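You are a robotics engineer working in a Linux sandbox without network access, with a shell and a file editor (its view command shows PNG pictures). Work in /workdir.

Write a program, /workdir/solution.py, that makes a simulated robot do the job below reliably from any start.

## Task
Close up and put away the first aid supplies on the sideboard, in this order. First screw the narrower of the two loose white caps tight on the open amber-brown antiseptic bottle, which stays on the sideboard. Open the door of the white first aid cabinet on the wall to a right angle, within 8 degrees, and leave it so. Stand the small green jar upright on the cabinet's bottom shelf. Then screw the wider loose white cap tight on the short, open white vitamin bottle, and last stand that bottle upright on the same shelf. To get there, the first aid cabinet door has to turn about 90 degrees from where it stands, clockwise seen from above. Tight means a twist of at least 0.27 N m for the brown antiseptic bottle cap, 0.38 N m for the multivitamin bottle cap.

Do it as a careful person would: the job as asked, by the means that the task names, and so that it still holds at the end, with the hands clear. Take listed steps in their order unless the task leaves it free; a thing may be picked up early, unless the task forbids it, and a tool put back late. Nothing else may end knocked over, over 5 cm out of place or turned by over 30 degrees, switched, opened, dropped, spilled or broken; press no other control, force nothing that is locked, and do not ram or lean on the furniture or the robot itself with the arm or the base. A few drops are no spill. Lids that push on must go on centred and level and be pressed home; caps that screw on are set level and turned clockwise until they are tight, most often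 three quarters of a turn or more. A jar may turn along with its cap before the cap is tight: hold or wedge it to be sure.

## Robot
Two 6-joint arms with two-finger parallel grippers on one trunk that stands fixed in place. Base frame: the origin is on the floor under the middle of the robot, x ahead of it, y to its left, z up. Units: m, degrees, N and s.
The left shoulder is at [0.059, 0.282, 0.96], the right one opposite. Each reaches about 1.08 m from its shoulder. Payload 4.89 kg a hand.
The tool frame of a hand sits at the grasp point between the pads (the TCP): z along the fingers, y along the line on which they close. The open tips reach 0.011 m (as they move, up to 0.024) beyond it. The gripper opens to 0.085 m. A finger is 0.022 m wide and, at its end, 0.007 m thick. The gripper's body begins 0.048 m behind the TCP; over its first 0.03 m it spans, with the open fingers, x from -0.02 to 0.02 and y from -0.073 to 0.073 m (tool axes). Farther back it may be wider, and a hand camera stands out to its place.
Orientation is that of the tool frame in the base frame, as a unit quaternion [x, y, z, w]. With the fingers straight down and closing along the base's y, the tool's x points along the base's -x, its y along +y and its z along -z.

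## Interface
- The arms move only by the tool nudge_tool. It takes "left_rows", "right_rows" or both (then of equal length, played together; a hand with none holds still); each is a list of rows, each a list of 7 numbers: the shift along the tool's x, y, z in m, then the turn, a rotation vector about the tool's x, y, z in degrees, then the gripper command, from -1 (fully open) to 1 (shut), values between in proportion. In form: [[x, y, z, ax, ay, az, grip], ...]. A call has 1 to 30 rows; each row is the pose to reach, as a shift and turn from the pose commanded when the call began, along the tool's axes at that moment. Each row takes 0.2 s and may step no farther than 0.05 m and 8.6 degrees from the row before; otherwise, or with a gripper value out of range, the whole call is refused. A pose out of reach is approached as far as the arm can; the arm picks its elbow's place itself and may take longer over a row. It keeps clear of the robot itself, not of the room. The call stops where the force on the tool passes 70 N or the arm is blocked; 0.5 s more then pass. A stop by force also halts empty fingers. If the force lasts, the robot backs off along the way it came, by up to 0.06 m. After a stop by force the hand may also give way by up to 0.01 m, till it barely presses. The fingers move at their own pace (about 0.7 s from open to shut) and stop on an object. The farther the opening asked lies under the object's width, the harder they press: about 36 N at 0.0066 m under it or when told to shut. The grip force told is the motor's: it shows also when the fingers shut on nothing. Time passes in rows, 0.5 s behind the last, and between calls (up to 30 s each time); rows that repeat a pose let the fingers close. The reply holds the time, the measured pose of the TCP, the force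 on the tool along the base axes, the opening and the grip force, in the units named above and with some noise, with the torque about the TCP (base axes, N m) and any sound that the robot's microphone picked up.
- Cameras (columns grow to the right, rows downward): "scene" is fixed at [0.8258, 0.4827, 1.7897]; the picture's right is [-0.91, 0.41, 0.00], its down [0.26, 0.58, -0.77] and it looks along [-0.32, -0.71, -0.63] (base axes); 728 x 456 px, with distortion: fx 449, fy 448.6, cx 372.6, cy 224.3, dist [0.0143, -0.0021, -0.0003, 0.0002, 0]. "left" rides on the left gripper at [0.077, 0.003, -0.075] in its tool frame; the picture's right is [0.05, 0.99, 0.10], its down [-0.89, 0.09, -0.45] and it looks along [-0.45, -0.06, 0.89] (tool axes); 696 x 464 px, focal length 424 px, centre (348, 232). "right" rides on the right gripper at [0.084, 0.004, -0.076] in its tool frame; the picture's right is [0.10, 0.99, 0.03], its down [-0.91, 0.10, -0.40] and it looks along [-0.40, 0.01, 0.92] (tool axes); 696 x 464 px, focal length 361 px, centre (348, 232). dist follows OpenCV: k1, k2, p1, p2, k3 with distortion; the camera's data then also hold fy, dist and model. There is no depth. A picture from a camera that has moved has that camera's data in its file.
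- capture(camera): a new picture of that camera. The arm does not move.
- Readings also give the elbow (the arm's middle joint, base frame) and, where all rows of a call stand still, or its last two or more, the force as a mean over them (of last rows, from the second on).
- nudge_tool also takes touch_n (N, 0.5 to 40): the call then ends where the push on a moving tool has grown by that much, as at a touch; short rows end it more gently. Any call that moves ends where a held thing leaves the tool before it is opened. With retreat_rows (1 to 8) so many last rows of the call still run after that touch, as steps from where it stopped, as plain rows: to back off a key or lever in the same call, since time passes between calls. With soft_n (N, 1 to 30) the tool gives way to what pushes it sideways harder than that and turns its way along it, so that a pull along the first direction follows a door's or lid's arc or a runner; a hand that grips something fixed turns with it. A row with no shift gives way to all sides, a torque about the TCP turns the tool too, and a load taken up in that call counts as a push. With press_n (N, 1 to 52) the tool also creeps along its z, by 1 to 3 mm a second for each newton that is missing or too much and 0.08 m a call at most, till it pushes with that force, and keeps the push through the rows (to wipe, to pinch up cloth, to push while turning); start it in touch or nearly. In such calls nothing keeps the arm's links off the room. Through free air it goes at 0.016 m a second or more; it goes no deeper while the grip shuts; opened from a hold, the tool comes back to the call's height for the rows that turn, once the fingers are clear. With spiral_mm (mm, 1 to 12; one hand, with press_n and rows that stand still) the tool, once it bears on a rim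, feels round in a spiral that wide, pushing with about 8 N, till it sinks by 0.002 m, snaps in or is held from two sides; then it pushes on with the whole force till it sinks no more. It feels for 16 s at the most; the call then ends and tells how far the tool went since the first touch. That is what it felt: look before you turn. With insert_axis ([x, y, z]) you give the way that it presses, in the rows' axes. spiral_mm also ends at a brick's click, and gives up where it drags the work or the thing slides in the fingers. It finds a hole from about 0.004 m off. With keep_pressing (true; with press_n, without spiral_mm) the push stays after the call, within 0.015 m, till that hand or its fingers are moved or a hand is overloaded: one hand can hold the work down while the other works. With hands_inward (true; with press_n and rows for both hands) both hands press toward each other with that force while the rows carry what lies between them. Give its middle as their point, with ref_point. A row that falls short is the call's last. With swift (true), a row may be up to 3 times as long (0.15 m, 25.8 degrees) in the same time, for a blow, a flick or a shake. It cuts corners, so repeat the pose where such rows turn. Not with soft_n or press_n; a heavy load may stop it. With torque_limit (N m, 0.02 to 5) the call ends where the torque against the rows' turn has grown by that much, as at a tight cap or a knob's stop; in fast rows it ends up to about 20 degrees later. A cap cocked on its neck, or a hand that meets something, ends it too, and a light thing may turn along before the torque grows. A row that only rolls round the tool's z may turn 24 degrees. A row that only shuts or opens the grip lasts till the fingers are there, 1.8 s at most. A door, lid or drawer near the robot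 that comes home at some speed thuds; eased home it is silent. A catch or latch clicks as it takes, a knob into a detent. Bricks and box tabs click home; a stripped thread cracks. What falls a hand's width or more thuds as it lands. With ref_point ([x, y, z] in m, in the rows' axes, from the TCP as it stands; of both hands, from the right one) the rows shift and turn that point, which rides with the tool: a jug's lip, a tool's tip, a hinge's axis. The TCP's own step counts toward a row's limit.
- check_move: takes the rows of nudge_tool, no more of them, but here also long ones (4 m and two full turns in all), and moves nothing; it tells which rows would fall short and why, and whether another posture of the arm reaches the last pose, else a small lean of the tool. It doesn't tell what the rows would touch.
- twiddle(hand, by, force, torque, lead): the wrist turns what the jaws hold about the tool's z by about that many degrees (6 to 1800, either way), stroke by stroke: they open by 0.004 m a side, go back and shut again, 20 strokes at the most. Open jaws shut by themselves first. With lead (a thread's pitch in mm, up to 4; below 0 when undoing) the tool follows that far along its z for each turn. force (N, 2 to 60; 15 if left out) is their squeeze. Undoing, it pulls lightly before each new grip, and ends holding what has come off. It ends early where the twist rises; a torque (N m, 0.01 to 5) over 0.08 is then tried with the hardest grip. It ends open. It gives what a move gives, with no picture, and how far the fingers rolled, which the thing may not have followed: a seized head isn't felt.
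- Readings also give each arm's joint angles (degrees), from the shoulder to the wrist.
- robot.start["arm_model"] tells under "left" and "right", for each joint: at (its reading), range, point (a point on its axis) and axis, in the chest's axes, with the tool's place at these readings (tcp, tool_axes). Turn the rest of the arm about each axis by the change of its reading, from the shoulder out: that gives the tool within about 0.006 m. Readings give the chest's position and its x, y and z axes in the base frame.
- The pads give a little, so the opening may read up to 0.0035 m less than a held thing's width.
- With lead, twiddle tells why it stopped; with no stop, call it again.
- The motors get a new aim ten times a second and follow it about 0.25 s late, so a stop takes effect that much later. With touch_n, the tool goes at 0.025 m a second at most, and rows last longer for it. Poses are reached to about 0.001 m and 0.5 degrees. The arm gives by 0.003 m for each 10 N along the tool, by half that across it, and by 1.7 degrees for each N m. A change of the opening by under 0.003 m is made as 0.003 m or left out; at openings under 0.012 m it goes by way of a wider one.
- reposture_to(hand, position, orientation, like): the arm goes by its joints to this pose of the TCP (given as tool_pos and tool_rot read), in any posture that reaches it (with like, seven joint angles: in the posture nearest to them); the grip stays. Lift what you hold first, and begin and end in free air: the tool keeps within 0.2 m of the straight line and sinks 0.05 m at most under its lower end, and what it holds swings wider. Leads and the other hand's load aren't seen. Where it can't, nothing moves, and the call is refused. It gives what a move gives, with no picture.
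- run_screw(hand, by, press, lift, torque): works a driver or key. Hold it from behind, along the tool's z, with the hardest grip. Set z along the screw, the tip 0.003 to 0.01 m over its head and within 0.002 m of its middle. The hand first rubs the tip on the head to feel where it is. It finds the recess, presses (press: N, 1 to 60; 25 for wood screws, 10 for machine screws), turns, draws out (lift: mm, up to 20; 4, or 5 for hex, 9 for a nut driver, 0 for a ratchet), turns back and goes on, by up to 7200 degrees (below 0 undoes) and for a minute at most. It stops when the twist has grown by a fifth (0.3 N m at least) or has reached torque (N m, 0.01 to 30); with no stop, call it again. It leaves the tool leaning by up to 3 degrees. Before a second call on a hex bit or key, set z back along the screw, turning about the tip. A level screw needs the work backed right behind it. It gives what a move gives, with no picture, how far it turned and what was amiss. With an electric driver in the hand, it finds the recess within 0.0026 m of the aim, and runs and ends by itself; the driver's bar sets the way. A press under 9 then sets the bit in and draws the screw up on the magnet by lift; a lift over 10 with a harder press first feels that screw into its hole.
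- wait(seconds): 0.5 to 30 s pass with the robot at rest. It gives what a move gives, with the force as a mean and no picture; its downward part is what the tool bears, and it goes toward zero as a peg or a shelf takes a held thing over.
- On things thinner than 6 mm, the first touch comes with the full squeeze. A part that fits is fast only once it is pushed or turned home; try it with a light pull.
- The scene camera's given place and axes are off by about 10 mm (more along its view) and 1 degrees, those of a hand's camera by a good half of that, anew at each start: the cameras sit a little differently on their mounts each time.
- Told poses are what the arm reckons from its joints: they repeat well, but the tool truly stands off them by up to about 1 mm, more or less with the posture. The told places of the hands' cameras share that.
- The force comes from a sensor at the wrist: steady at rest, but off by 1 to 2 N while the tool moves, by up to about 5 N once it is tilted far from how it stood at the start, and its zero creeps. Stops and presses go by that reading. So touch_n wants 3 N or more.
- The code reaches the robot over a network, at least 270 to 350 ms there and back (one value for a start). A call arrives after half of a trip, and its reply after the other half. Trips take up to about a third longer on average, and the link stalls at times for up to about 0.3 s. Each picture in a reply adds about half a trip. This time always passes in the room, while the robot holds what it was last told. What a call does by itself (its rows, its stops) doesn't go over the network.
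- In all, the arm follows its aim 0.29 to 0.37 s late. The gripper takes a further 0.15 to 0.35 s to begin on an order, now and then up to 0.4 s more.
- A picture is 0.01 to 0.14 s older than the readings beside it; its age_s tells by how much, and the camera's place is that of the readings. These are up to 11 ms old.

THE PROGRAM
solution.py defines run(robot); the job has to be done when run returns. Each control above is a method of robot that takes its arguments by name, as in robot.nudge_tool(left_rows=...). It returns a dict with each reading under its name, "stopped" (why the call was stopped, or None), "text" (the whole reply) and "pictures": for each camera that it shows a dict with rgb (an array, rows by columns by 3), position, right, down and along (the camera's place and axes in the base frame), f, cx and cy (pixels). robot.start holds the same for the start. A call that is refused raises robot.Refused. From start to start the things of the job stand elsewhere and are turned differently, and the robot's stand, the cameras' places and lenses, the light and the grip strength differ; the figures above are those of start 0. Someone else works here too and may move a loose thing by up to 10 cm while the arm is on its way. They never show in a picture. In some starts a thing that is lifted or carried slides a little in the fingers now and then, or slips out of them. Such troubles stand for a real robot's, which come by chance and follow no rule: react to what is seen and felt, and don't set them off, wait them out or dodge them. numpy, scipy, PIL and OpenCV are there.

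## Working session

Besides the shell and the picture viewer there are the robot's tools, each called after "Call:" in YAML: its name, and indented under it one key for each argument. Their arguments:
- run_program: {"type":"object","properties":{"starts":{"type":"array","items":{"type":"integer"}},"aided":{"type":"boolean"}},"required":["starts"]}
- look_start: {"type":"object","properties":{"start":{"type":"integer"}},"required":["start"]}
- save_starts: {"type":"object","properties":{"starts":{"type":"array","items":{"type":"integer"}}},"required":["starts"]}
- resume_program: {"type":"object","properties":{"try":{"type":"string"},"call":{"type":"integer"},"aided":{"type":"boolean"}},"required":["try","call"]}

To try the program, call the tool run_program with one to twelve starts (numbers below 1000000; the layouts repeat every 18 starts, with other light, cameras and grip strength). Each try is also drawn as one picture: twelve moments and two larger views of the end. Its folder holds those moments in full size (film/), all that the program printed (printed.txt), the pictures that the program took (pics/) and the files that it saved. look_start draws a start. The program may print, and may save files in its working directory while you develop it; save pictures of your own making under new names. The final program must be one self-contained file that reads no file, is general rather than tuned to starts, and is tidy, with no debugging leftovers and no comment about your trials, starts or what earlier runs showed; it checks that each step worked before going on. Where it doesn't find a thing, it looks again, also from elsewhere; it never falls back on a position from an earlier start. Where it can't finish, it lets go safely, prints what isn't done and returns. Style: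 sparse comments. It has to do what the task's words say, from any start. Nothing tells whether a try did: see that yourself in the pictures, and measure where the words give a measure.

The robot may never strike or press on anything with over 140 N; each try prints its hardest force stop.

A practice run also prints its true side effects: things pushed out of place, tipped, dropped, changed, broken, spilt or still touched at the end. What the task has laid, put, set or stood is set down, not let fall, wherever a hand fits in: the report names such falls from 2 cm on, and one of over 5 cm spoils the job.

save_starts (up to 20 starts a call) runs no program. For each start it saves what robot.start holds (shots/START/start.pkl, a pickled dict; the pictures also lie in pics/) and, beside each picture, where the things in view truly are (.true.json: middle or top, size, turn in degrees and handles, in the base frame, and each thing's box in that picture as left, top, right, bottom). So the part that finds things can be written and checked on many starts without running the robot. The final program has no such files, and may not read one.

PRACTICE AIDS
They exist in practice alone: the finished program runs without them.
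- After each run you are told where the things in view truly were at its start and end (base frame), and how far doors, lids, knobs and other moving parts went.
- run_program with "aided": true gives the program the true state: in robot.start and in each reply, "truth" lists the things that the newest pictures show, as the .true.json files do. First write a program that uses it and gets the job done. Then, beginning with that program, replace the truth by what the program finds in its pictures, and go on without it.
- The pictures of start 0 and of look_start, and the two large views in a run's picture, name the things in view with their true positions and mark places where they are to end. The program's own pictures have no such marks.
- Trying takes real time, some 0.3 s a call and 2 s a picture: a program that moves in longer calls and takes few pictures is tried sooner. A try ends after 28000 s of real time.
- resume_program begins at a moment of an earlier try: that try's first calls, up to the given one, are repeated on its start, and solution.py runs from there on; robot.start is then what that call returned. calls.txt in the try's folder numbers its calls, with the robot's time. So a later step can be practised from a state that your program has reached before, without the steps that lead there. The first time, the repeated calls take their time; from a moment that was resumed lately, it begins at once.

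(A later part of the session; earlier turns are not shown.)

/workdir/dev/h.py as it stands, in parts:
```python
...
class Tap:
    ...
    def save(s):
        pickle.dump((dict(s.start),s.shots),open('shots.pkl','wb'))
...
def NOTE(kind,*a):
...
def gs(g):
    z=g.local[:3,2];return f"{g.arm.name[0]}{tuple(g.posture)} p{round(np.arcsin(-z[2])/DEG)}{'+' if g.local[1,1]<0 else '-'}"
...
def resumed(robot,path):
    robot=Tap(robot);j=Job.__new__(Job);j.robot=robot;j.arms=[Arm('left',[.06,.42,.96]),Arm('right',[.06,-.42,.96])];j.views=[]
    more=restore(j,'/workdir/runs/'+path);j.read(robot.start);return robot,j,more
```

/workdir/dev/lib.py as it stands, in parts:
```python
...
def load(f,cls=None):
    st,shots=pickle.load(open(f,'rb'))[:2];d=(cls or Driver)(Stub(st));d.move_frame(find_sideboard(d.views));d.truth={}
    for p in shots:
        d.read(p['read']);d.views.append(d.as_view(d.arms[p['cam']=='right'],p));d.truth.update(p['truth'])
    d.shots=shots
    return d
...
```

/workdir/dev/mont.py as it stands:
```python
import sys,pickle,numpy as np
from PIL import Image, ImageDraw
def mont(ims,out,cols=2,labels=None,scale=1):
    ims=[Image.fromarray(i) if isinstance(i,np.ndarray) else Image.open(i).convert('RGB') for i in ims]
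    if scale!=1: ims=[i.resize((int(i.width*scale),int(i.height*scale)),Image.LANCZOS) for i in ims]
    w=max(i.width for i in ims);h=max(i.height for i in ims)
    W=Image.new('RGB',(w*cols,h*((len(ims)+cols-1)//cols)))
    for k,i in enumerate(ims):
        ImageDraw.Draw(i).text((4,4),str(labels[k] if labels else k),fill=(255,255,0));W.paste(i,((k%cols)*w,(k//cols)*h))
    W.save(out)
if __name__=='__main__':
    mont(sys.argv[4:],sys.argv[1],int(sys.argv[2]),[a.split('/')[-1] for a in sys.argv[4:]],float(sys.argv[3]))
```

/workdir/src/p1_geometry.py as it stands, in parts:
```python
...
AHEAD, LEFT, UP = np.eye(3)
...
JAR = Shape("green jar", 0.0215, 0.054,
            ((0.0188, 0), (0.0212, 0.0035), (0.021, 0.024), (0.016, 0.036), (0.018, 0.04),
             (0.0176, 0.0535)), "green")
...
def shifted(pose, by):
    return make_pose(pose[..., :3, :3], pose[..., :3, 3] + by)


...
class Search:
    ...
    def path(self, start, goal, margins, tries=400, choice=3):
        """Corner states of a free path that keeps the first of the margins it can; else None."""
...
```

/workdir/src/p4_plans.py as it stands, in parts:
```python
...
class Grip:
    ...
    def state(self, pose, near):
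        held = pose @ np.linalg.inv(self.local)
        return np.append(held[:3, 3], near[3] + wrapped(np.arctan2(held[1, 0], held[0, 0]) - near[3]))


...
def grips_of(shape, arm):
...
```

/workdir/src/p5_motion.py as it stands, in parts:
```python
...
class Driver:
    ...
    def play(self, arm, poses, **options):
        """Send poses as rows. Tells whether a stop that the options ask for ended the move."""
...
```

```bash
cd /workdir && cat dev/h.py dev/e9.py dev/lib.py dev/t17.py dev/mock.py dev/ed.py dev/v.py dev/build.sh; ls runs; cat runs/019_start0/printed.txt | cut -c1-260
```

```text
import pickle,time,traceback,io,glob,os
np.set_printoptions(precision=4,suppress=True,linewidth=200)
TRUE={BROWN.name:'brown antiseptic bottle',VITAMIN.name:'multivitamin bottle',JAR.name:'green balm jar',NARROW_CAP.name:'brown antiseptic bottle cap',WIDE_CAP.name:'multivitamin bottle cap'}
STD=('tool_pos','tool_rot','_force','_torque','_width','joint angles','elbow','chest','pictures','text','truth','clock','joints allow','stopped in row','mean force')
class Tap:
    def __init__(s,r): s.r=r;s.start=r.start;s.Refused=r.Refused;s.truth={};s.shots=[];s.last=r.start;s.note(r.start);s.n=0;s.loud=False
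    def note(s,o):
        t=o.get('truth') or []
        for x in (t['things'] if isinstance(t,dict) else t): s.truth[x['name']]=x
        if 'left_tool_pos' in o: s.last=o
        return o
    def __getattr__(s,k):
        f=getattr(s.r,k)
        def g(**a):
            s.n+=1;o=s.note(f(**a));x={q:str(v).split('; the commanded')[0] for q,v in o.items() if v is not None and not any(w in q for w in STD)}
            if x and (s.loud or not any(w in x.get('stopped','') for w in('as was asked','it sank and','amount asked')) or len(x)>1+('it sank' in x['stopped'])): print('   #',s.n,k,x)
            return o
        return g
    def capture(s,camera):
        s.n+=1;o=s.note(s.r.capture(camera=camera));p=dict(o['pictures'][camera]);p.update(n=s.n,cam=camera,read={k:v for k,v in s.last.items() if k not in('pictures','text','truth','arm_model')},truth=dict(s.truth));s.shots.append(p);return o
    def save(s):
        pickle.dump((dict(s.start),s.shots),open('shots.pkl','wb'))
def true_foot(job,shape):
    t=job.robot.truth.get(TRUE[shape.name])
    if t: return apply(job.room.robot,np.array([*t['centre'][:2],t['foot_top_z'][0]])),t.get('tilt'),t.get('yaw')
    return np.full(3,np.nan),None,None
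def NOTE(kind,*a):
    if kind=='sight':
        job,shape,pose,agr,filled,foot=a;tf,tilt,_=true_foot(job,shape);job.robot.shots[-1].update(shape=shape.name,foot=foot,closed=shape.height)
        print(f'  sight #{job.robot.n} {shape.name} agr {agr:.2f} fill {filled:.2f} off',((pose[:3,3]-foot)*1e3).round(1),'err',((pose[:3,3]-tf)*1e3).round(1),tilt)
    elif kind=='trouble': print('TROUBLE #',a[0].robot.n,repr(a[1])[:300])
    elif kind=='held':
        job,g=a;job.capture(g.arm);job.robot.shots[-1].update(held=g.shape.name,closed=g.shape.height,local=g.local);tf,tilt,_=true_foot(job,g.shape)
        print('  held #',job.robot.n,(apply(g.local@np.linalg.inv(g.arm.pose),tf)*1e3).round(1),tilt,g.arm.width)
    elif kind=='plan': print('plan',ps(a[0]))
    else: print(' ',kind,*a)
def gs(g):
    z=g.local[:3,2];return f"{g.arm.name[0]}{tuple(g.posture)} p{round(np.arcsin(-z[2])/DEG)}{'+' if g.local[1,1]<0 else '-'}"
def ms(m): return f"{gs(m.grip)} y{round(m.start[3]/DEG)}>{round(m.goal[3]/DEG)} {m.goal[:2].round(2)} d{np.linalg.norm((m.goal-m.start)[:2]):.2f}"
def ps(p): return 'NONE' if p is None else ' | '.join(['S:'+ms(m) for m in p[0]]+[ms(m) for m in p[1]])
SHAPES={'B':BROWN,'V':VITAMIN,'J':JAR,'n':NARROW_CAP,'w':WIDE_CAP,'Bc':BROWN_THREAD.closed,'Vc':VITAMIN_THREAD.closed}
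def keep(job,name,**more):
    class P(pickle.Pickler):
        def persistent_id(s,o):
            if isinstance(o,Shape): return 'S'+[k for k,v in SHAPES.items() if v==o][0]
            if isinstance(o,Arm): return 'A'+o.name
            if isinstance(o,type) and o in (Room,Grip,Move,Swing): return 'C'+o.__name__
    room=replace(job.room,clutter=None if job.room.clutter is None else np.packbits(job.room.clutter<0))
    with open(name+'.pkl','wb') as f: P(f).dump(dict(room=room,arms=[dict(a.__dict__) for a in job.arms],job={k:v for k,v in job.__dict__.items() if k not in('robot','arms','views','room')},more=more))
    print('kept',name,'call',job.robot.n,'t',round(job.robot.last['clock']))
def restore(job,path):
    class U(pickle.Unpickler):
        def persistent_load(s,k): return SHAPES[k[1:]] if k[0]=='S' else job.arms[k=='Aright'] if k[0]=='A' else globals()[k[1:]]
    d=U(open(path,'rb')).load();r=d['room'];job.__dict__.update(d['job'])
    job.room=replace(r,clutter=None if r.clutter is None else distance_field(np.unpackbits(r.clutter)[:np.prod(FIELD_CELLS)].reshape(FIELD_CELLS).astype(bool)))
    for a,x in zip(job.arms,d['arms']): a.__dict__.update(x)
    return d['more']
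def resumed(robot,path):
    robot=Tap(robot);j=Job.__new__(Job);j.robot=robot;j.arms=[Arm('left',[.06,.42,.96]),Arm('right',[.06,-.42,.96])];j.views=[]
    more=restore(j,'/workdir/runs/'+path);j.read(robot.start);return robot,j,more

def run(robot):
    robot=Tap(robot);j=Job(robot);ok='FAILED'
    try:
        for k,(name,step) in enumerate(j.steps()):
            j.attempt(step);keep(j,f'k{k}')
        ok='DONE'
    except Exception: print(''.join(traceback.format_exc().splitlines(True)[-14:]))
    finally: robot.save()
    print(ok,k,'cpu',round(time.process_time()))
import sys,pickle,json,time,glob,os
sys.path.insert(0,'/workdir/dev')
from mont import mont
for _f in sorted(glob.glob('/workdir/src/p*.py')): exec(compile(open(_f).read(),_f,'exec'))
np.set_printoptions(precision=4,suppress=True,linewidth=200)
def start(s): return pickle.load(open(f'/workdir/shots/{s}/start.pkl','rb'))
HINGE=np.array([-.147,.429,.322])
def true_frame(s):
    "pose of robot base in room frame"
    T={t['name']:t for t in json.load(open(f'/workdir/shots/{s%18}/pics/000_scene.true.json'))['things']}
    d=T['first aid cabinet door'];v=np.array(d['handles'][0])-d['pivot'];yaw=np.arctan2(v[1],v[0])+94.65*DEG
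    W=yaw_pose(yaw,[*d['pivot'][:2],T['green balm jar']['foot_top_z'][0]])@make_pose(place=-HINGE*[1,1,0])
    return np.linalg.inv(W),T
def arms_for(F):
    A=[Arm('left',[.06,.42,.96]),Arm('right',[.06,-.42,.96])]
    for a in A: a.base=F@a.base_on_robot
    return A
NAMES={'brown antiseptic bottle':BROWN,'multivitamin bottle':VITAMIN,'green balm jar':JAR,'brown antiseptic bottle cap':NARROW_CAP,'multivitamin bottle cap':WIDE_CAP}
def survey_file(s): return f'/workdir/runs/{"012" if s==6 or s>8 else "010"}_start{s}/shots.pkl'
class Stub:
    def __init__(s,st): s.start=st
def load(f,cls=None):
    st,shots=pickle.load(open(f,'rb'))[:2];d=(cls or Driver)(Stub(st));d.move_frame(find_sideboard(d.views));d.truth={}
    for p in shots:
        d.read(p['read']);d.views.append(d.as_view(d.arms[p['cam']=='right'],p));d.truth.update(p['truth'])
    d.shots=shots
    return d
def exact_frame(d):
    T=d.truth;x=T['first aid cabinet door'];v=np.array(x['handles'][0])-x['pivot'];yaw=np.arctan2(v[1],v[0])+(94.65+x['now'])*DEG
    return np.linalg.inv(yaw_pose(yaw,[*x['pivot'][:2],T['brown antiseptic bottle']['foot_top_z'][0]])@make_pose(place=-HINGE*[1,1,0]))
def survey(s,cls=None):
    d=load(survey_file(s),cls);m,R=pickle.load(open(f'/tmp/cal{s}.pkl','rb'));d.mounts=m;d.move_frame(d.room.robot@np.linalg.inv(R));d.views=d.views[2:]
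    d.woods=wood_tones(d.views);[d.place(v) for v in d.views]
    d.true={NAMES[n]:apply(R,np.array(t['centre']))*[1,1,0] for n,t in d.truth.items() if n in NAMES}
    return d
def crop(v,pts,size=380,pad=14,gain=1.5,dots=True):
    px=v.project(pts);c=(px.min(0)+px.max(0))/2;h=np.ptp(px,axis=0).max()/2+pad;k=size/2/h
    M=np.array([[k,0,size/2-k*c[0]],[0,k,size/2-k*c[1]]]);im=cv2.warpAffine(np.clip(v.rgb*float(gain),0,255).astype(np.uint8),M,(size,size),flags=cv2.INTER_CUBIC)
    if dots:
        for p in px: cv2.circle(im,tuple(np.rint((M[:,:2]@p+M[:,2])*4).astype(int).tolist()),3,(255,0,255),-1,cv2.LINE_AA,2)
    return im
def feet(s): F=pickle.load(open(f'/tmp/feet{s}.pkl','rb'));return {sh:F[sh.name] for sh in NAMES.values()}
def scene(s):
    F,T=true_frame(s);A=arms_for(F);things,f=pickle.load(open(f'/workdir/dev/maps/map{s}.pkl','rb'))
    f=np.unpackbits(f)[:np.prod(FIELD_CELLS)].reshape(FIELD_CELLS).astype(bool);f[:,:58]=0;f[:45,:160,4:]=0
    room=Room(F,HINGE,0.,distance_field(f),{sh:things[sh.name] for sh in NAMES.values()},(((.05,-.115,0),(.13,-.035,.12)),))
    for a,b in (A,A[::-1]): a.rest=resting_joints(a,b,Room(F))
    return A,room
def gs(g): 
    z=g.local[:3,2];return f"{g.arm.name[0]}{g.posture} p{round(np.arcsin(-z[2])/DEG)}{'+' if g.local[1,1]<0 else '-'}"
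def ms(m): return 'NONE' if m is None else f"{gs(m.grip)} y{round(m.start[3]/DEG)}>{round(m.goal[3]/DEG)} {m.goal[:2].round(2)} d{np.linalg.norm((m.goal-m.start)[:2]):.2f} n{len(m.path)} z{max([p[2] for p in m.path]+[0]):.2f}"
exec(open('/workdir/dev/h.py').read().replace('def ms(','def ms2(').replace('def ps(','def ps2('))
def revive(path):
    j=Job.__new__(Job);j.arms=arms_for(np.eye(4));j.views=[];j.more=restore(j,'/workdir/runs/'+path);return j
def shots_of(j,run):
    out={}
    for p in pickle.load(open(f'/workdir/runs/{run}/shots.pkl','rb'))[1]:
        j.read(p['read']);v=j.as_view(j.arms[p['cam']=='right'],p);v.p=p;v.tool=j.arms[p['cam']=='right'].pose;out[p['n']]=v
        v.true={n:apply(j.room.robot,np.array([*p['truth'][k]['centre'][:2],p['truth'][k]['foot_top_z'][0]])) for n,k in TRUE.items() if k in p['truth']}
    return out
def why(sp,q):
    if not np.isfinite(q).all(): return 'ik'
    own=tool_balls(sp.width);c,r=sp.arm.balls(q,own if sp.load is None else np.vstack([own,sp.load]));R=sp.room
    G={f'box{i}':box_distance(c,*b) for i,b in enumerate(R.boxes)};G.update(loose=R.loose_distance(c),trunk=R.trunk_distance(c)-.01,door=R.door_distance(c,R.door))
    if sp.other is not None: G['other']=(cdist(c,sp.other[0])-sp.other[1]).min(1)-GUARD
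    k=min(G,key=lambda k:(G[k]-r).min());return f'{k}/b{(G[k]-r).argmin()}:{(G[k]-r).min()*1e3:.0f}'
from mock import *
import lib
from t15 import ps
def NOTE(kind,*a):
    if kind=='plan': print(' plan',ps(a[0]),flush=True)
    if kind in('swing','trouble'): print(' ',kind,*a,flush=True)
lib.NOTE=NOTE
class MJ(Job):
    def survey(j):
        A,room=scene(j.s);j.move_frame(np.linalg.inv(room.robot));j.room=replace(room,clutter=None)
        for a,b in zip(j.arms,A): a.rest=b.rest
        j.room=room
    def sight(j,arm,shape,foot): return foot+np.r_[RANDOM.normal(size=2)*.001,0]
    def clasp(j,arm,r,name): j.set_opening(arm,2*r)
    def creep(j,arm,goal,**o): Job.creep(j,arm,shifted(goal,.0065*UP),**o);return True
    def screw(j,th,m,state):
        j.clasp(m.grip.arm,th.cap.radius,'');j.play(m.grip.arm,m.grip.pose(np.linspace(state,m.goal,36)))
    def check_door(j): pass
    def check_shelf(j): pass
if __name__=='__main__':
  for s in map(int,sys.argv[1:]):
    m=Mock(start(s));j=MJ(m);j.s=s;t=time.time();print('==',s)
    try:
        for name,step in j.steps(): step()
    except Exception: print(''.join(traceback.format_exc().splitlines(True)[-12:]))
    print(s,'cpu',round(time.time()-t),'sim',round(m.t),m.calls,flush=True)
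from lib import *
class Mock:
    class Refused(Exception): pass
    def __init__(s,st):
        s.start=st;s.A={a.name:a for a in arms_for(np.eye(4))};s.t=0;s.calls=0;s.trace=[]
        for n,a in s.A.items():
            a.joints=np.delete(st[n+'_joint angles'],2)*DEG;a.aim=a.forward(a.joints);p=st['pictures'][n]
            a.lens=np.linalg.inv(a.aim)@make_pose(np.column_stack([p[k] for k in('right','down','along')]),p['position'])
        s.obj=lambda name,pose:0
    def reply(s,**k):
        o={'stopped':None,'text':'','pictures':{},'clock':s.t,**k}
        for n,a in s.A.items():
            P=a.forward(a.joints);o.update({n+'_tool_pos':P[:3,3],n+'_tool_rot':Rotation.from_matrix(P[:3,:3]).as_quat(),n+'_force':[0,0,0],n+'_torque':[0,0,0],n+'_width':a.width,n+'_finger_force':0,n+'_joint angles':np.insert(a.joints/DEG,2,0)})
        return o
    def go(s,a,P):
        def err(Q): return np.concatenate([P[:3,3]-Q[...,:3,3],.3*Rotation.from_matrix(P[:3,:3]@np.swapaxes(Q[...,:3,:3],-1,-2)).as_rotvec()],-1)
        for _ in range(12):
            e=err(a.forward(a.joints+np.vstack([np.zeros(6),1e-5*np.eye(6)])));J=-(e[1:]-e[0]).T/1e-5
            if np.abs(e[0]).max()<1e-5: break
            a.joints=np.clip(a.joints+np.linalg.solve(J.T@J+1e-5*np.eye(6),J.T@e[0]),JOINT_LOW,JOINT_HIGH)
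        return np.abs(e[0]).max()<.002
    def nudge_tool(s,left_rows=None,right_rows=None,**kw):
        s.calls+=1;s.t+=.9;k={}
        for n,rows in(('left',left_rows),('right',right_rows)):
            if rows is None: continue
            a=s.A[n];P0=a.aim;prev=np.eye(4);assert 1<=len(rows)<=30
            for r in np.array(rows):
                T=small_pose(np.r_[r[:3],r[3:6]*DEG]);d=np.linalg.inv(prev)@T;prev=T;rv=Rotation.from_matrix(d[:3,:3]).as_rotvec()/DEG
                roll=np.abs(rv[:2]).max()<1e-3
                if np.linalg.norm(d[:3,3])>.05 or np.linalg.norm(rv)>(24 if roll else 8.6): raise s.Refused(f'row too long {d[:3,3]} {rv}')
                a.aim=P0@T;s.t+=.2
                if not s.go(a,a.aim): k['x out of reach']=1
                s.trace.append((n,a.joints.copy(),a.width))
            a.width=max((1-r[6])/2*OPEN,s.obj(n,a.aim))
        return s.reply(**k)
    def reposture_to(s,hand,position,orientation,like):
        a=s.A[hand];a.joints=np.delete(like,2)*DEG;a.aim=a.forward(a.joints);s.t+=2;s.calls+=1;return s.reply()
    def wait(s,seconds): s.t+=seconds;return s.reply()
    def capture(s,camera):
        a=s.A[camera];C=a.forward(a.joints)@a.lens;p=dict(s.start['pictures'][camera]);p.update(position=C[:3,3],right=C[:3,0],down=C[:3,1],along=C[:3,2])
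        return {'pictures':{camera:p}}
def sub(path,pairs):
    s=open(path).read()
    for a,b in pairs:
        assert a in s,(path,a)
        s=s.replace(a,b)
    open(path,'w').write(s)
def between(path,a,b,new):
    s=open(path).read();i=s.index(a);j=s.index(b,i) if b else len(s);open(path,'w').write(s[:i]+new+s[j:])
P1,P2,P3,P4,P5,P6=sorted(__import__('glob').glob('/workdir/src/p*.py'))
import sys,pickle,numpy as np
sys.path.insert(0,'/workdir/dev')
from mont import mont
sh=pickle.load(open(f'/workdir/runs/{sys.argv[1]}/shots.pkl','rb'))[1];ns=list(map(int,sys.argv[2:]))
print([p['n'] for p in sh])
ims=[np.clip(p['rgb']*1.3,0,255).astype(np.uint8) for p in sh if p['n'] in ns]
mont(ims,'/workdir/view/a.png',min(len(ims),3 if len(ims)>4 else 2),None,.55 if len(ims)>4 else .7)
#!/bin/bash
# usage: dev/build.sh [extra dev files appended]
cd /workdir && cat src/p*.py "$@" > solution.py && python3 -m py_compile solution.py && wc -l solution.py
002_start3
003_start8
005_start3
006_start3
007_start3
008_start16
009_start0
009_start3
009_start6
010_start0
010_start1
010_start2
010_start3
010_start4
010_start5
010_start6
010_start7
010_start8
011_start6
012_start10
012_start11
012_start12
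012_start13
012_start14
012_start15
012_start16
012_start17
012_start6
012_start9
013_start3
014_start3
015_start3
016_start3
017_start3
018_start3
019_start0
019_start1
019_start2
019_start4
019_start5
019_start7
019_start8
019_start9
kept k0 call 24 t 77
plan S:r(-1, 1) p12+ y30>20 [-0.28  0.31] d0.11 | l(1, 1) p28- y10>10 [-0.28  0.31] d0.00 | r(1, 1) p90- y150>180 [-0.28  0.31] d0.14 | r(1, 1) p90- y70>-50 [-0.28  0.31] d0.00
  sight #28 antiseptic bottle agr 0.76 fill 0.67 off [1.8 1.6 0. ] err [ 2.4  2.2 -0.6] 0
  held # 31 [-3.  -0.1  0.5] 0 0.0476
  held # 33 [-2.7  0.1 -0.2] 0 0.0476
  lower True [ 0.0003  0.0004  0.0003 -0.0049]
  sight #37 antiseptic bottle agr 0.70 fill 0.75 off [0.4 1.6 0. ] err [ 2.7  2.6 -0.6] 0
  sight #44 antiseptic bottle agr 0.66 fill 0.72 off [-4.3 -2.9  0. ] err [-1.6 -0.3 -0.6] 0
  sight #49 narrow cap agr 0.72 fill 0.83 off [1.7 0.3 0. ] err [ 1.2  0.1 -0.6] 0
  held # 52 [1.  0.  0.5] 0 0.03
  held # 54 [1.2 0.1 2.3] 0 0.03
  sight #55 narrow cap agr 0.33 fill 0.00 off [-1.7 -2.7  0. ] err [-0.5 -2.5 -2.3] 0
  held # 56 [1.2 0.1 2.3] 0 0.03
TROUBLE # 63 Trouble('the narrow cap is not where it should be')
plan l(1, 1) p28- y10>0 [-0.28  0.28] d0.03 | r(1, 1) p90- y170>180 [-0.28  0.28] d0.11 | r(1, 1) p90- y60>-60 [-0.28  0.28] d0.00
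  sight #92 antiseptic bottle agr 0.68 fill 0.72 off [-1.7 -0.7  0. ] err [-2.5 -1.1 -0.6] 0
  held # 95 [2.7 0.9 0.5] 0 0.0488
  held # 97 [ 2.4  0.3 -0.5] 0 0.0488
  lower True [ 0.0006 -0.0009  0.0004  0.0024]
  sight #104 narrow cap agr 0.76 fill 0.83 off [1.4 0.5 0. ] err [ 1.2  0.3 -0.6] 0
  held # 107 [1.3 0.3 0.1] 0 0.03
  held # 109 [ 1.1  0.5 -0.3] 0 0.03
  sight #110 narrow cap agr 0.00 fill 0.00 off [-7.  5.  0.] err [-5.9  5.5  0.3] 0
  held # 111 [ 1.1  0.5 -0.3] 0 0.03
TROUBLE # 118 Trouble('the narrow cap is not where it should be')
plan l(1, 1) p28- y-50>-50 [-0.31  0.25] d0.04 | r(1, 1) p90- y170>180 [-0.31  0.25] d0.11 | r(1, 1) p90- y10>-110 [-0.31  0.25] d0.00
  sight #147 antiseptic bottle agr 0.67 fill 0.83 off [-1.4  1.8  0. ] err [-1.8  1.5 -0.6] 0
  held # 150 [2.  0.6 0.3] 0 0.048
  held # 152 [2.3 0.5 0.2] 0 0.048
  lower True [ 0.0001 -0.      0.0003  0.0032]
  sight #159 narrow cap agr 0.73 fill 0.83 off [1.6 0.3 0. ] err [ 1.7  0.3 -0.6] 0
  held # 162 [ 0.3 -0.3  0.8] 0 0.03
  held # 164 [0.3 0.2 3.8] 0 0.0296
  sight #165 narrow cap agr 0.56 fill 0.77 off [-3.9  1.3  0. ] err [-3.7  1.5 -3.8] 0
  touch [ 0.0001  0.0006  0.0052 -0.0007]
  spiral [-0.0023 -0.0008 -0.0037 -0.0026]
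  held # 169 [0.9 0.2 4.3] 1 0.0296
   # 172 nudge_tool {'stopped': 'stopped in row 9 (left hand): the held thing left the tool'}
TROUBLE # 176 Trouble('stopped in row 9 (left hand): the held thing left the tool; the commanded pose is now the measured one')
    with self.carrying(move, state):
         ~~~~~~~~~~~~~^^^^^^^^^^^^^
    self.gen.throw(value)
    ~~~~~~~~~~~~~~^^^^^^^
  File "solution.py", line 1617, in carrying
    self.follow(arm, rows)
    ~~~~~~~~~~~^^^^^^^^^^^
  File "solution.py", line 1388, in follow
    self.play(arm, arm.forward(run))
    ~~~~~~~~~^^^^^^^^^^^^^^^^^^^^^^^
  File "solution.py", line 1362, in play
    raise Trouble(reply["stopped"])
<run_path>.Trouble: stopped in row 9 (left hand): the held thing left the tool; the commanded pose is now the measured one

































































































































































































































































































































































































































































































































































































































































































































































































































































































































































































































































































































































































































































































































































































































































































































































































































































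



































































































































































































































































































































































































































































































































































































































































































































































































































































































































FAILED 1 cpu 97
```

```bash
cd /workdir && python3 dev/v.py 019_start0 55 110 162 165 169 && sed -n 160,180p runs/019_start0/calls.txt | cut -c1-200; for s in 9 7; do echo == $s; grep -v '^$' runs/019_start$s/printed.txt | cut -c1-200 | tail -n 32; done
```

```text
[3, 5, 7, 9, 11, 16, 18, 20, 22, 24, 28, 31, 33, 37, 44, 49, 52, 54, 55, 56, 70, 72, 74, 76, 81, 83, 85, 87, 92, 95, 97, 104, 107, 109, 110, 111, 125, 127, 129, 131, 136, 138, 140, 142, 147, 150, 152, 159, 162, 164, 165, 169]
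160 589.2 s nudge_tool
161 590.9 s nudge_tool
162 591.4 s capture
163 597.1 s nudge_tool
164 597.5 s capture
165 598.1 s capture
166 600.7 s nudge_tool
167 603.9 s nudge_tool
168 611.4 s nudge_tool
169 611.8 s capture
170 613.4 s wait
171 616.0 s nudge_tool
172 619.2 s nudge_tool
173 621.2 s nudge_tool
174 623.8 s nudge_tool
175 625.4 s nudge_tool
176 628.0 s nudge_tool
== 9
  sight #143 antiseptic bottle agr 0.59 fill 0.82 off [ 6.1 -2.2  0. ] err [ 1.5 -1.5  0. ] 0
kept k2 call 143 t 443
  swing left (1, 1) False [[0.0, -7.0], [91.0, 49.0]]
  door 0.0333 [-11.8739  -1.9109  -2.    ]
  angle 91.4 [-0.75 -0.02  0.5 ]
kept k3 call 158 t 504
kept k4 call 160 t 510
plan r(-1, 1) p21+ y0>0 [-0.09  0.25] d0.28
  sight #166 green jar agr 0.76 fill 0.83 off [ 1.7 -0.4  0. ] err [ 1.6 -0.8  0. ] 0
  held # 169 [-1.4  0.5  0.3] 0 0.0414
  held # 172 [-30.6   0.5 -18.7] 79 0.0355
  held # 174 [-30.8  -0.4 -18.5] 79 0.0355
   # 176 nudge_tool {'heard': 'thud, thud, thud'}
   # 177 nudge_tool {'heard': 'thud, thud, thud'}
TROUBLE # 177 Trouble('the green jar has slipped out')
TROUBLE # 199 Trouble('the green jar is not to be seen')
TROUBLE # 221 Trouble('the green jar is not to be seen')
  File "solution.py", line 1842, in run
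    j.attempt(step);keep(j,f'k{k}')
    ~~~~~~~~~^^^^^^
  File "solution.py", line 1766, in attempt
    return step()
  File "solution.py", line 1757, in <lambda>
    ("putting the green jar away", lambda: self.shelve(JAR, VITAMIN_THREAD.closed)),
                                           ~~~~~~~~~~~^^^^^^^^^^^^^^^^^^^^^^^^^^^^
  File "solution.py", line 1742, in shelve
    self.transfer(*self.plan(Planner.shelving, shape, later))
                   ~~~~~~~~~^^^^^^^^^^^^^^^^^^^^^^^^^^^^^^^^
  File "solution.py", line 1545, in plan
    raise Trouble(f"the {missing[0]} is not to be seen")
<run_path>.Trouble: the green jar is not to be seen
FAILED 5 cpu 68
== 7
plan r(-1, 1) p21+ y50>0 [-0.09  0.23] d0.24
  sight #135 green jar agr 0.85 fill 0.81 off [ 0.3 -0.3  0. ] err [ 0.8 -0.2 -0.5] 0
  held # 138 [0.3 0.8 0.3] 0 0.0421
  held # 141 [-0.2  0.1 -0. ] 0 0.0421
  lower True [-0.0001 -0.0001 -0.0008  0.0017]
  sight #145 green jar agr 0.85 fill 0.83 off [-0.6 -0.4  0. ] err [-0.4 -1.1  0.4] 0
kept k5 call 145 t 543
plan S:r(1, 1) p15+ y140>140 [-0.33  0.31] d0.26 | l(1, 1) p15+ y-50>-50 [-0.33  0.31] d0.00 | r(1, 1) p90- y-140>-90 [-0.33  0.31] d0.16 | r(1, 1) p90- y0>-100 [-0.33  0.31] d0.00
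  sight #149 vitamin bottle agr 0.79 fill 0.65 off [-0.2 -0.3  0. ] err [ 0.3 -0.3 -0.5] 0
  held # 152 [0.5 0.  0.8] 0 0.0471
  held # 155 [ 1.7 -0.3  0.6] 0 0.0471
  lower True [ 0.0001  0.0001 -0.0005  0.0035]
  sight #159 vitamin bottle agr 0.75 fill 0.51 off [-0.2  1.2  0. ] err [ 0.8 -0.2 -0.5] 0
  sight #166 vitamin bottle agr 0.87 fill 0.78 off [-0.5 -0.2  0. ] err [ 0.3 -0.4 -0.5] 0
  sight #171 wide cap agr 0.83 fill 0.83 off [ 0.3 -0.6  0. ] err [ 0.6 -0.4 -0.5] 0
  held # 174 [-0.1 -0.1  0.7] 0 0.0432
  held # 176 [-0.1 -0.6  0.4] 0 0.0432
  sight #177 wide cap agr 0.73 fill 0.82 off [0.8 1.2 0. ] err [ 1.3  1.1 -0.4] 0
  touch [ 0.0007 -0.0004  0.0011  0.0016]
  sight #183 wide cap agr 0.69 fill 0.78 off [ 0.7 -1.2  0. ] err [ 0.9  0.7 -1. ] 0
  tight 270 0.0819 1.05
kept k6 call 200 t 741
plan r(-1, 1) p15+ y0>0 [-0.09  0.15] d0.29
TROUBLE # 202 Trouble('the left arm took another posture than planned')
plan r(-1, 1) p15+ y0>0 [-0.09  0.15] d0.29
  sight #231 vitamin bottle agr 0.81 fill 0.82 off [ 0.6 -1.2  0. ] err [ 0.8 -1.  -0.5] 0
  held # 234 [ 0.1  0.3 -0.2] 0 0.0467
  held # 237 [-1.1  1.  -1.2] 0 0.0467
  lower True [-0.0001 -0.0003 -0.0002 -0.0031]
  sight #241 vitamin bottle agr 0.81 fill 0.82 off [-1.7 -1.   0. ] err [-0.5 -1.5  0.4] 0
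kept k7 call 241 t 903
DONE 7 cpu 125
```

View /workdir/view/a.png

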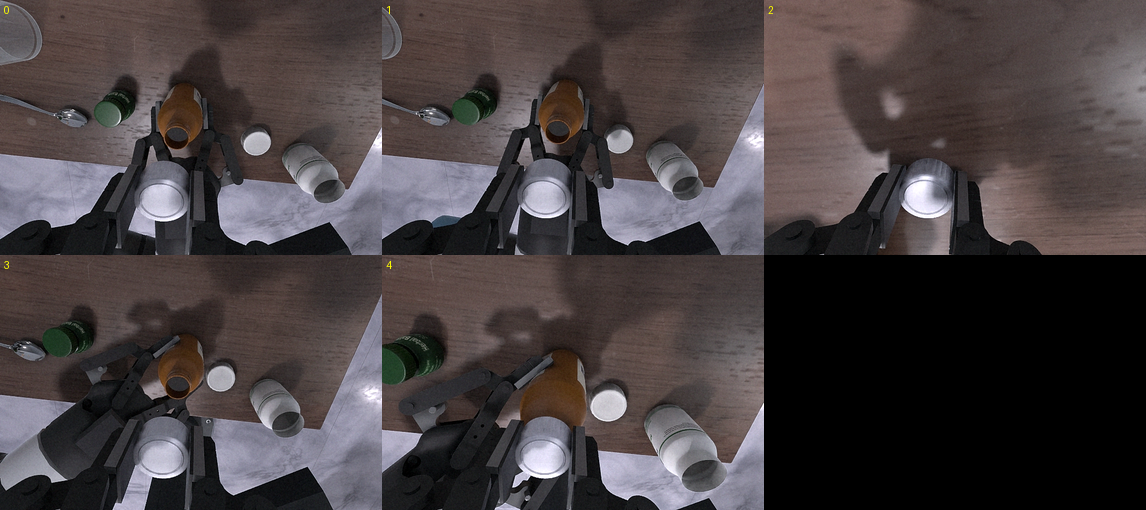

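```bash
cd /workdir && python3 dev/v.py 019_start9 160 166 169 172 && sed -n 166,178p runs/019_start9/calls.txt | cut -c1-200; ls runs/019_start9/film
```

```text
[3, 5, 7, 9, 11, 15, 17, 19, 21, 23, 28, 31, 33, 39, 42, 44, 45, 46, 59, 61, 63, 65, 69, 71, 73, 75, 79, 82, 84, 90, 93, 95, 96, 103, 124, 126, 134, 137, 139, 143, 158, 160, 166, 169, 172, 174, 182, 184, 188, 190, 193, 195, 197, 199, 202, 204, 207, 210, 215, 217, 219, 221]
166 540.5 s capture
167 544.0 s nudge_tool
168 545.9 s nudge_tool
169 546.3 s capture
170 551.9 s nudge_tool
171 557.0 s nudge_tool
172 557.4 s capture
173 559.0 s nudge_tool
174 559.4 s capture
175 560.9 s wait
176 562.4 s nudge_tool
177 565.0 s nudge_tool
178 571.9 s nudge_tool
00_0s.png
01_34s.png
02_59s.png
03_111s.png
04_146s.png
05_183s.png
06_221s.png
07_299s.png
08_378s.png
09_474s.png
10_591s.png
11_716s.png
```

View /workdir/view/a.png

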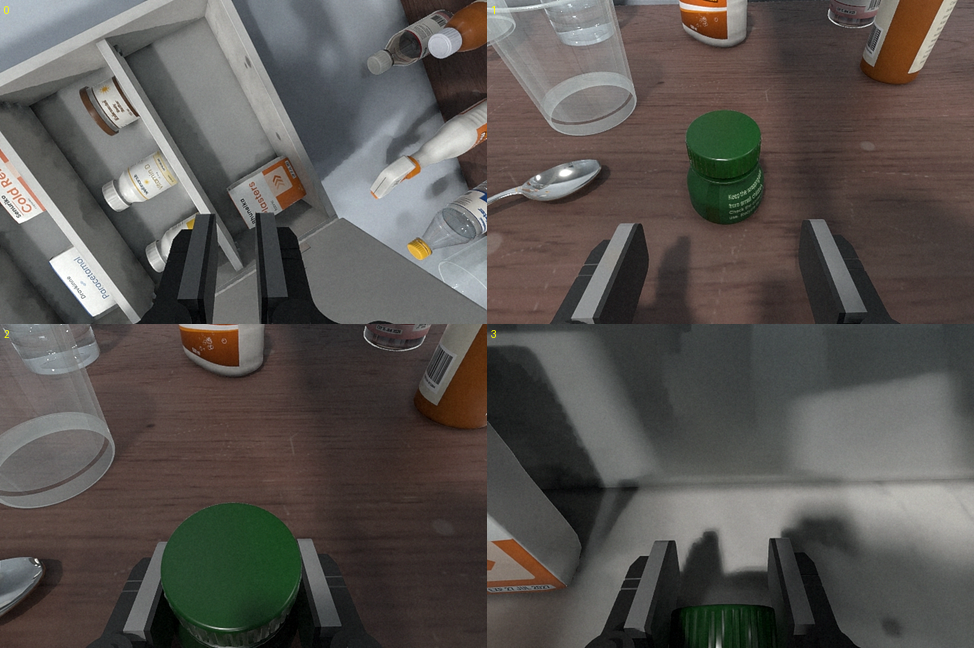

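```bash
cd /workdir && cat > dev/e10.py <<'E'

def run(robot):
    robot,j,more=resumed(robot,'019_start9/k4.pkl');arm=j.arms[1]
    g=[g for g in grips_of(JAR,arm) if gs(g)=='r(-1, 1) p21+'][0]
    NOTE('held',j,g);print(g.state(arm.pose,np.zeros(4)),arm.force);robot.save()
E
dev/build.sh dev/h.py dev/e10.py
```

```text
1841 solution.py
```

Call:
resume_program:
  try: "019_start9"
  call: 170
  aided: true

```text
start 9: the program ran to its end; ended at 553 s after 1 calls; force stops 0; side effects: balm jar/cap is still touched; picture: runs/020_start9/film.png
truly, at the start (base frame, m): brown antiseptic bottle middle [0.759, -0.104, 0.864], turned 61.0 degrees; first aid cabinet door middle [0.804, -0.131, 1.348], turned to 0.0 degrees (shut 0.0, open 105.0); green balm jar middle [0.642, 0.058, 0.823], turned 66.0 degrees; multivitamin bottle middle [0.733, -0.275, 0.846], turned 176.0 degrees
truly, at the end (base frame, m): brown antiseptic bottle middle [0.766, -0.105, 0.864], turned 59.0 degrees; first aid cabinet door middle [0.633, 0.062, 1.348], turned to 91.5 degrees (shut 0.0, open 105.0); green balm jar middle [0.7, -0.071, 0.956], turned 74.0 degrees; multivitamin bottle middle [0.733, -0.275, 0.846], turned 176.0 degrees; balm jar lid middle [0.7, -0.071, 0.978], turned 74.0 degrees; brown antiseptic bottle cap middle [0.766, -0.105, 0.926], turned -37.0 degrees; lid middle [0.882, -0.116, 0.928], turned -158.0 degrees; multivitamin bottle cap middle [0.615, -0.159, 0.807], turned 118.0 degrees; surface cleaner bottle middle [0.874, 0.055, 0.911], turned -145.0 degrees; medicine bottle middle [0.882, -0.116, 0.866], turned -158.0 degrees; surface cleaner bottle trigger middle [0.899, 0.073, 0.979], turned to -0.0 degrees (shut 0.0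, open 20.0); box of plasters middle [0.886, -0.029, 1.183], turned -94.0 degrees; tumbler middle [0.745, 0.158, 0.844], turned -98.0 degrees; teaspoon middle [0.644, 0.2, 0.806], turned -69.0 degrees; lid middle [0.883, 0.192, 1.008], turned -98.0 degrees; water bottle middle [0.883, 0.192, 0.905], turned -98.0 degrees
truly, parts that move: first aid cabinet door turns from 0 (shut) to 105 (open) degrees: 0 at the start, 0 to 91.5 on the way, 91.5 at the end; kitchen scale tare button slides from 0 (shut) to 2 (open) mm: -0 at the start, -0 to -0 on the way, -0 at the end; surface cleaner bottle trigger turns from 0 (shut) to 20 (open) degrees: -0 at the start, -0 to -0 on the way, -0 at the end; top sideboard drawer slides from 0 (shut) to 308 (open) mm: 0 at the start, 0 to 0 on the way, 0 at the end
  held # 1 [ -1.8   0.4 -34.6] 0 0.0355
[-0.2463  0.2971  0.1675  0.0581] [-0.6598 -0.4633 -3.6   ]
```

```bash
cd /workdir && cat > dev/e10.py <<'E'

def run(robot):
    robot,j,more=resumed(robot,'019_start9/k4.pkl');arm=j.arms[1];robot.loud=True
    g=[g for g in grips_of(JAR,arm) if gs(g)=='r(-1, 1) p21+'][0]
    arm.aim=arm.pose;arm.opening=.043-.013
    try:
      for k in range(9):
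        j.play(arm,[shifted(arm.aim,UP*.0075),shifted(arm.aim,UP*.015)])
        NOTE('held',j,g);print(g.state(arm.pose,np.zeros(4))[2].round(3),arm.force,robot.last['clock'])
    except Trouble as e: print(e);NOTE('held',j,g)
    robot.save()
E
dev/build.sh dev/h.py dev/e10.py
```

```text
1847 solution.py
```

Call:
resume_program:
  try: "019_start9"
  call: 169
  aided: true

```text
start 9: the program ran to its end; ended at 554 s after 8 calls; force stops 0; side effects: none; picture: runs/021_start9/film.png
truly, at the start (base frame, m): brown antiseptic bottle middle [0.759, -0.104, 0.864], turned 61.0 degrees; first aid cabinet door middle [0.804, -0.131, 1.348], turned to 0.0 degrees (shut 0.0, open 105.0); green balm jar middle [0.642, 0.058, 0.823], turned 66.0 degrees; multivitamin bottle middle [0.733, -0.275, 0.846], turned 176.0 degrees
truly, at the end (base frame, m): brown antiseptic bottle middle [0.766, -0.105, 0.864], turned 59.0 degrees; first aid cabinet door middle [0.633, 0.062, 1.348], turned to 91.5 degrees (shut 0.0, open 105.0); green balm jar middle [0.641, 0.081, 0.823], turned 46.0 degrees; multivitamin bottle middle [0.733, -0.275, 0.846], turned 176.0 degrees; balm jar lid middle [0.641, 0.081, 0.845], turned 46.0 degrees; teaspoon middle [0.644, 0.2, 0.806], turned -69.0 degrees; tumbler middle [0.745, 0.158, 0.844], turned -98.0 degrees; brown antiseptic bottle cap middle [0.766, -0.105, 0.926], turned -37.0 degrees; multivitamin bottle cap middle [0.615, -0.159, 0.807], turned 118.0 degrees; surface cleaner bottle middle [0.874, 0.055, 0.911], turned -145.0 degrees; tumbler middle [0.701, 0.3, 0.844], turned -99.0 degrees; water bottle middle [0.883, 0.192, 0.905], turned -98.0 degrees; surface cleaner bottle trigger middle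 [0.899, 0.073, 0.979], turned to -0.0 degrees (shut 0.0, open 20.0); medicine bottle middle [0.882, -0.116, 0.866], turned -158.0 degrees; lid middle [0.882, -0.116, 0.928], turned -158.0 degrees; lid middle [0.883, 0.192, 1.008], turned -98.0 degrees
truly, parts that move: first aid cabinet door turns from 0 (shut) to 105 (open) degrees: 0 at the start, 0 to 91.5 on the way, 91.5 at the end; kitchen scale tare button slides from 0 (shut) to 2 (open) mm: -0 at the start, -0 to -0 on the way, -0 at the end; surface cleaner bottle trigger turns from 0 (shut) to 20 (open) degrees: -0 at the start, -0 to -0 on the way, -0 at the end; top sideboard drawer slides from 0 (shut) to 308 (open) mm: 0 at the start, 0 to 0 on the way, 0 at the end
  held # 2 [-1.9  0.1  1.1] 0 0.0414
0.015 [ 0.2017 -1.086  -4.1   ] 548.0
  held # 4 [-1.7  0.1  0.5] 0 0.0414
0.029 [ 0.1022 -1.0952 -4.1   ] 549.9
  held # 6 [ -4.8  23.9 -44.6] 0 0.0411
0.045 [-0.7408 -0.6717 -3.2   ] 551.9
   # 7 nudge_tool {'stopped': 'stopped in row 1 (right hand): the held thing left the tool'}
stopped in row 1 (right hand): the held thing left the tool; the commanded pose is now the measured one
  held # 8 [ -4.7  23.8 -46.3] 0 0.0296
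```

```bash
cd /workdir && for s in 1 2 4 5 7 8; do echo == $s; grep -E 'held|touch|spiral|tight' runs/019_start$s/printed.txt | sed 's/  held # //' | tr -s ' ' | tr '\n' ';' | cut -c1-900; echo; done; grep -v '^$' runs/019_start7/printed.txt | head -n 30 | cut -c1-200; sed -n 198,204p runs/019_start7/calls.txt; python3 - <<'E'
import sys;sys.path.insert(0,'dev')
from lib import *
st,sh=pickle.load(open('runs/019_start7/shots.pkl','rb'))
print(sorted(sh[-1]['truth']))
E
```

```text
== 1
28 [ 2.9 -0.4 0. ] 0 0.0461;30 [ 3.5 -0.5 -0.3] 0 0.0461;38 [ 1.3 -0.5 0.5] 0 0.0299;40 [1.4 0.1 0.3] 0 0.0299; touch [ 0.0002 -0.0005 0.009 -0.0034]; spiral [ 0.0035 0.0037 0.0001 -0.0037]; tight 451 0.1198 0.79;70 [ 4. -1.3 0.3] 1 0.0456;72 [ 4.2 -1.7 -0.5] 1 0.0456;99 [ 0.4 -0.6 -0.3] 0 0.042;102 [ 1. -0.6 -0.8] 0 0.042;114 [ 2.6 -0.1 1.1] 0 0.0423;117 [ 1.7 -0.4 0.5] 0 0.0423;129 [-2. -0.5 1. ] 0 0.0488;131 [-2.5 -0.3 0.7] 0 0.0488;139 [-1.6 0. 0.1] 0 0.0435;141 [-1.6 0.8 -0.1] 0 0.0435; touch [ 0.0001 -0.0004 0.0118 -0.004 ]; spiral [-0.0029 0.0021 0.0006 -0.002 ]; tight 270 0.0832 0.78;175 [ 1.2 -0.5 -0.2] 0 0.0496;178 [ 0.3 -1.1 -0.4] 0 0.0496;

== 2

== 4
29 [2.9 0.7 0. ] 0 0.0473;31 [ 2.2 -0.3 -0.7] 0 0.0473;40 [0.6 0.1 0.4] 0 0.0304;42 [-0.5 -0.2 0.3] 0 0.0304; touch [-0.0009 0.0004 0.0089 -0.001 ]; spiral [ 0.0016 -0. -0. -0.005 ]; tight 450 0.1194 0.89;72 [2.4 0.1 0.2] 0 0.0473;74 [ 2.7 -0.2 -0.1] 0 0.0473;112 [0. 0.5 0.4] 0 0.042;115 [0.2 0.8 0.1] 0 0.042;134 [-0.4 -0.2 -0.4] 0 0.0431;136 [ 0.3 -0.7 -0.7] 0 0.0431;138 [ 0.3 -0.7 -0.7] 0 0.0431;196 [ 3.9 -0.3 0. ] 0 0.0493;198 [ 4.2 -1.3 -0.3] 0 0.0493;206 [0.5 0.5 0.2] 0 0.0436;208 [ 0.3 0.2 -0.5] 0 0.0436; touch [ 0.0001 -0.0001 0.0115 -0.0015]; spiral [ 0.002 -0.0033 0.0001 -0.0015]; tight 263 0.0824 0.84;245 [-2.2 0.6 0.4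] 0 0.0495;248 [-2.8 0.4 0.2] 0 0.0495;

== 5
30 [ 0.6 -1.1 1.4] 0 0.0442;32 [1.1 0. 1.6] 0 0.0442;41 [ 1.6 -0.4 1.3] 0 0.0304;43 [1.2 0.1 1.1] 0 0.0304; touch [-0.0004 -0.0001 0.0001 0.0021]; tight 452 0.1196 0.84;71 [ 1.1 -1.1 1.2] 0 0.0442;73 [ 0.9 -0.2 1.5] 0 0.0435;75 [ 0.7 -0.3 1.4] 0 0.0435;103 [ 2.3 -0.7 1.4] 0 0.0442;105 [ 2. -0.6 1.4] 0 0.0442;134 [1.6 0. 2.2] 0 0.0413;137 [ 3.3 -0.4 -7.4] 0 0.0413;151 [-2. 0.1 2.3] 0 0.0486;153 [-1.7 0.1 2.7] 0 0.0486;161 [-1. 0.6 1.7] 0 0.0432;163 [-1.2 0.1 1.8] 0 0.0432; touch [ 0.0001 -0.0001 0.0115 0.0033]; spiral [-0.0012 -0.0018 -0. 0.0033]; tight 260 0.0824 1.12;201 [-6.1 -0.1 1.4] 0 0.0483;204 [-6.3 -0.8 1.5] 0 0.0483;

== 7
35 [-0.2 0.2 -0. ] 0 0.0453;37 [-0.3 0.3 -0.6] 0 0.0453;56 [1.1 0.2 0.6] 0 0.0304;58 [-0.3 0.1 0.3] 0 0.0299; touch [ 0.0003 0.0006 -0.0004 0.0016]; tight 450 0.1199 0.9;96 [-0.3 0.3 -0. ] 0 0.0449;98 [0.2 1.6 0. ] 0 0.0449;138 [0.3 0.8 0.3] 0 0.0421;141 [-0.2 0.1 -0. ] 0 0.0421;152 [0.5 0. 0.8] 0 0.0471;155 [ 1.7 -0.3 0.6] 0 0.0471;174 [-0.1 -0.1 0.7] 0 0.0432;176 [-0.1 -0.6 0.4] 0 0.0432; touch [ 0.0007 -0.0004 0.0011 0.0016]; tight 270 0.0819 1.05;234 [ 0.1 0.3 -0.2] 0 0.0467;237 [-1.1 1. -1.2] 0 0.0467;

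== 8
30 [-7. 0.2 0.9] 0 0.0456;32 [-7.1 -1. 0.7] 0 0.0449;41 [0.9 0.4 1.3] 0 0.03;43 [ 0.4 -0.1 1.8] 0 0.03; touch [-0.0005 0.0003 0.0087 0.0026]; spiral [-0.0057 0.0038 -0.0003 -0.0187]; tight 450 0.1194 0.64;71 [-7.4 0.2 -1.7] 0 0.0449;73 [-7.6 -0.1 -1.5] 0 0.0449;97 [0.4 0.1 1.2] 0 0.0421;100 [-0.3 -0.1 0.7] 0 0.0421;117 [-0.8 -0.1 1.1] 0 0.0433;119 [-0.2 -0.6 0.8] 0 0.0433; touch [-0.0003 -0. 0.0118 -0.0063]; spiral [-0.0003 0.0029 0.0003 -0.0063]; tight 270 0.0826 1.07;154 [4.4 0.2 0.5] 0 0.0476;157 [3. 0.1 0.7] 0 0.0476;

kept k0 call 26 t 89
plan S:r(-1, 1) p24+ y10>0 [-0.31  0.28] d0.18 | l(1, 1) p28- y-20>-20 [-0.31  0.28] d0.00 | r(1, 1) p80- y-50>-40 [-0.31  0.28] d0.18 | r(1, 1) p90- y40>-80 [-0.31  0.28] d0.00
  sight #32 antiseptic bottle agr 0.70 fill 0.79 off [-0.3 -0.9  0. ] err [ 0.5 -1.  -0.5] 0
  held # 35 [-0.2  0.2 -0. ] 0 0.0453
  held # 37 [-0.3  0.3 -0.6] 0 0.0453
  lower True [ 0.0006 -0.      0.0006 -0.0038]
  sight #41 antiseptic bottle agr 0.74 fill 0.82 off [ 1.4 -0.4  0. ] err [ 1.6 -0.9 -0.5] 0
  sight #48 antiseptic bottle agr 0.70 fill 0.83 off [-1.3  0.   0. ] err [ 0.3 -0.9 -0.5] 0
  sight #53 narrow cap agr 0.86 fill 0.83 off [-0.8  0.4  0. ] err [-0.6  1.1 -0.5] 0
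  held # 56 [1.1 0.2 0.6] 0 0.0304
  held # 58 [-0.3  0.1  0.3] 0 0.0299
  sight #59 narrow cap agr 0.78 fill 0.83 off [-0.2  1.   0. ] err [-0.   0.8 -0.3] 0
  touch [ 0.0003  0.0006 -0.0004  0.0016]
  sight #65 narrow cap agr 0.83 fill 0.78 off [ 0.2 -1.1  0. ] err [-0.7 -0.5 -0.5] 0
  tight 450 0.1199 0.9
kept k1 call 86 t 306
plan r(-1, 1) p24+ y0>10 [-0.12  0.3 ] d0.18
  sight #93 antiseptic bottle agr 0.81 fill 0.65 off [ 1.5 -1.4  0. ] err [ 0.7 -0.8 -0.5] 0
  held # 96 [-0.3  0.3 -0. ] 0 0.0449
  held # 98 [0.2 1.6 0. ] 0 0.0449
  lower True [ 0.0008 -0.      0.0008  0.0001]
  sight #102 antiseptic bottle agr 0.75 fill 0.66 off [ 0.8 -0.2  0. ] err [ 0.6 -0.6 -0.5] 0
kept k2 call 102 t 355
  swing right (1, 1) False [[0.0, 0.0], [29.0, 14.0]]
  door 0.0331 [ 1.5532 -0.9579  0.7   ]
  angle 32.2 [-0.77 -0.12  0.51]
  swing right (1, 1) True [[32.0, -21.0], [91.0, 14.0]]
  door 0.0136 [ 4.0272 -0.8613  0.6   ]
  angle 91.0 [-0.74 -0.12  0.5 ]
kept k3 call 127 t 482
198 736.5 s nudge_tool
199 738.3 s nudge_tool
200 740.8 s nudge_tool
201 751.8 s nudge_tool
202 757.8 s nudge_tool
203 760.2 s nudge_tool
204 771.6 s nudge_tool
['balm jar lid', 'body butter jar', 'bottom first aid cabinet shelf', 'box of plasters', 'brown antiseptic bottle', 'brown antiseptic bottle cap', 'cold relief box', 'first aid cabinet door', 'green balm jar', 'kitchen scale', 'kitchen scale tare button', 'lid', 'measuring jug', 'medicine bottle', 'multivitamin bottle', 'multivitamin bottle cap', 'paracetamol box', 'right sideboard door', 'surface cleaner bottle', 'surface cleaner bottle trigger', 'teaspoon', 'top sideboard drawer', 'tumbler', 'vitamin D bottle', 'vitamin D bottle cap', 'water bottle', 'white tablet']
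```

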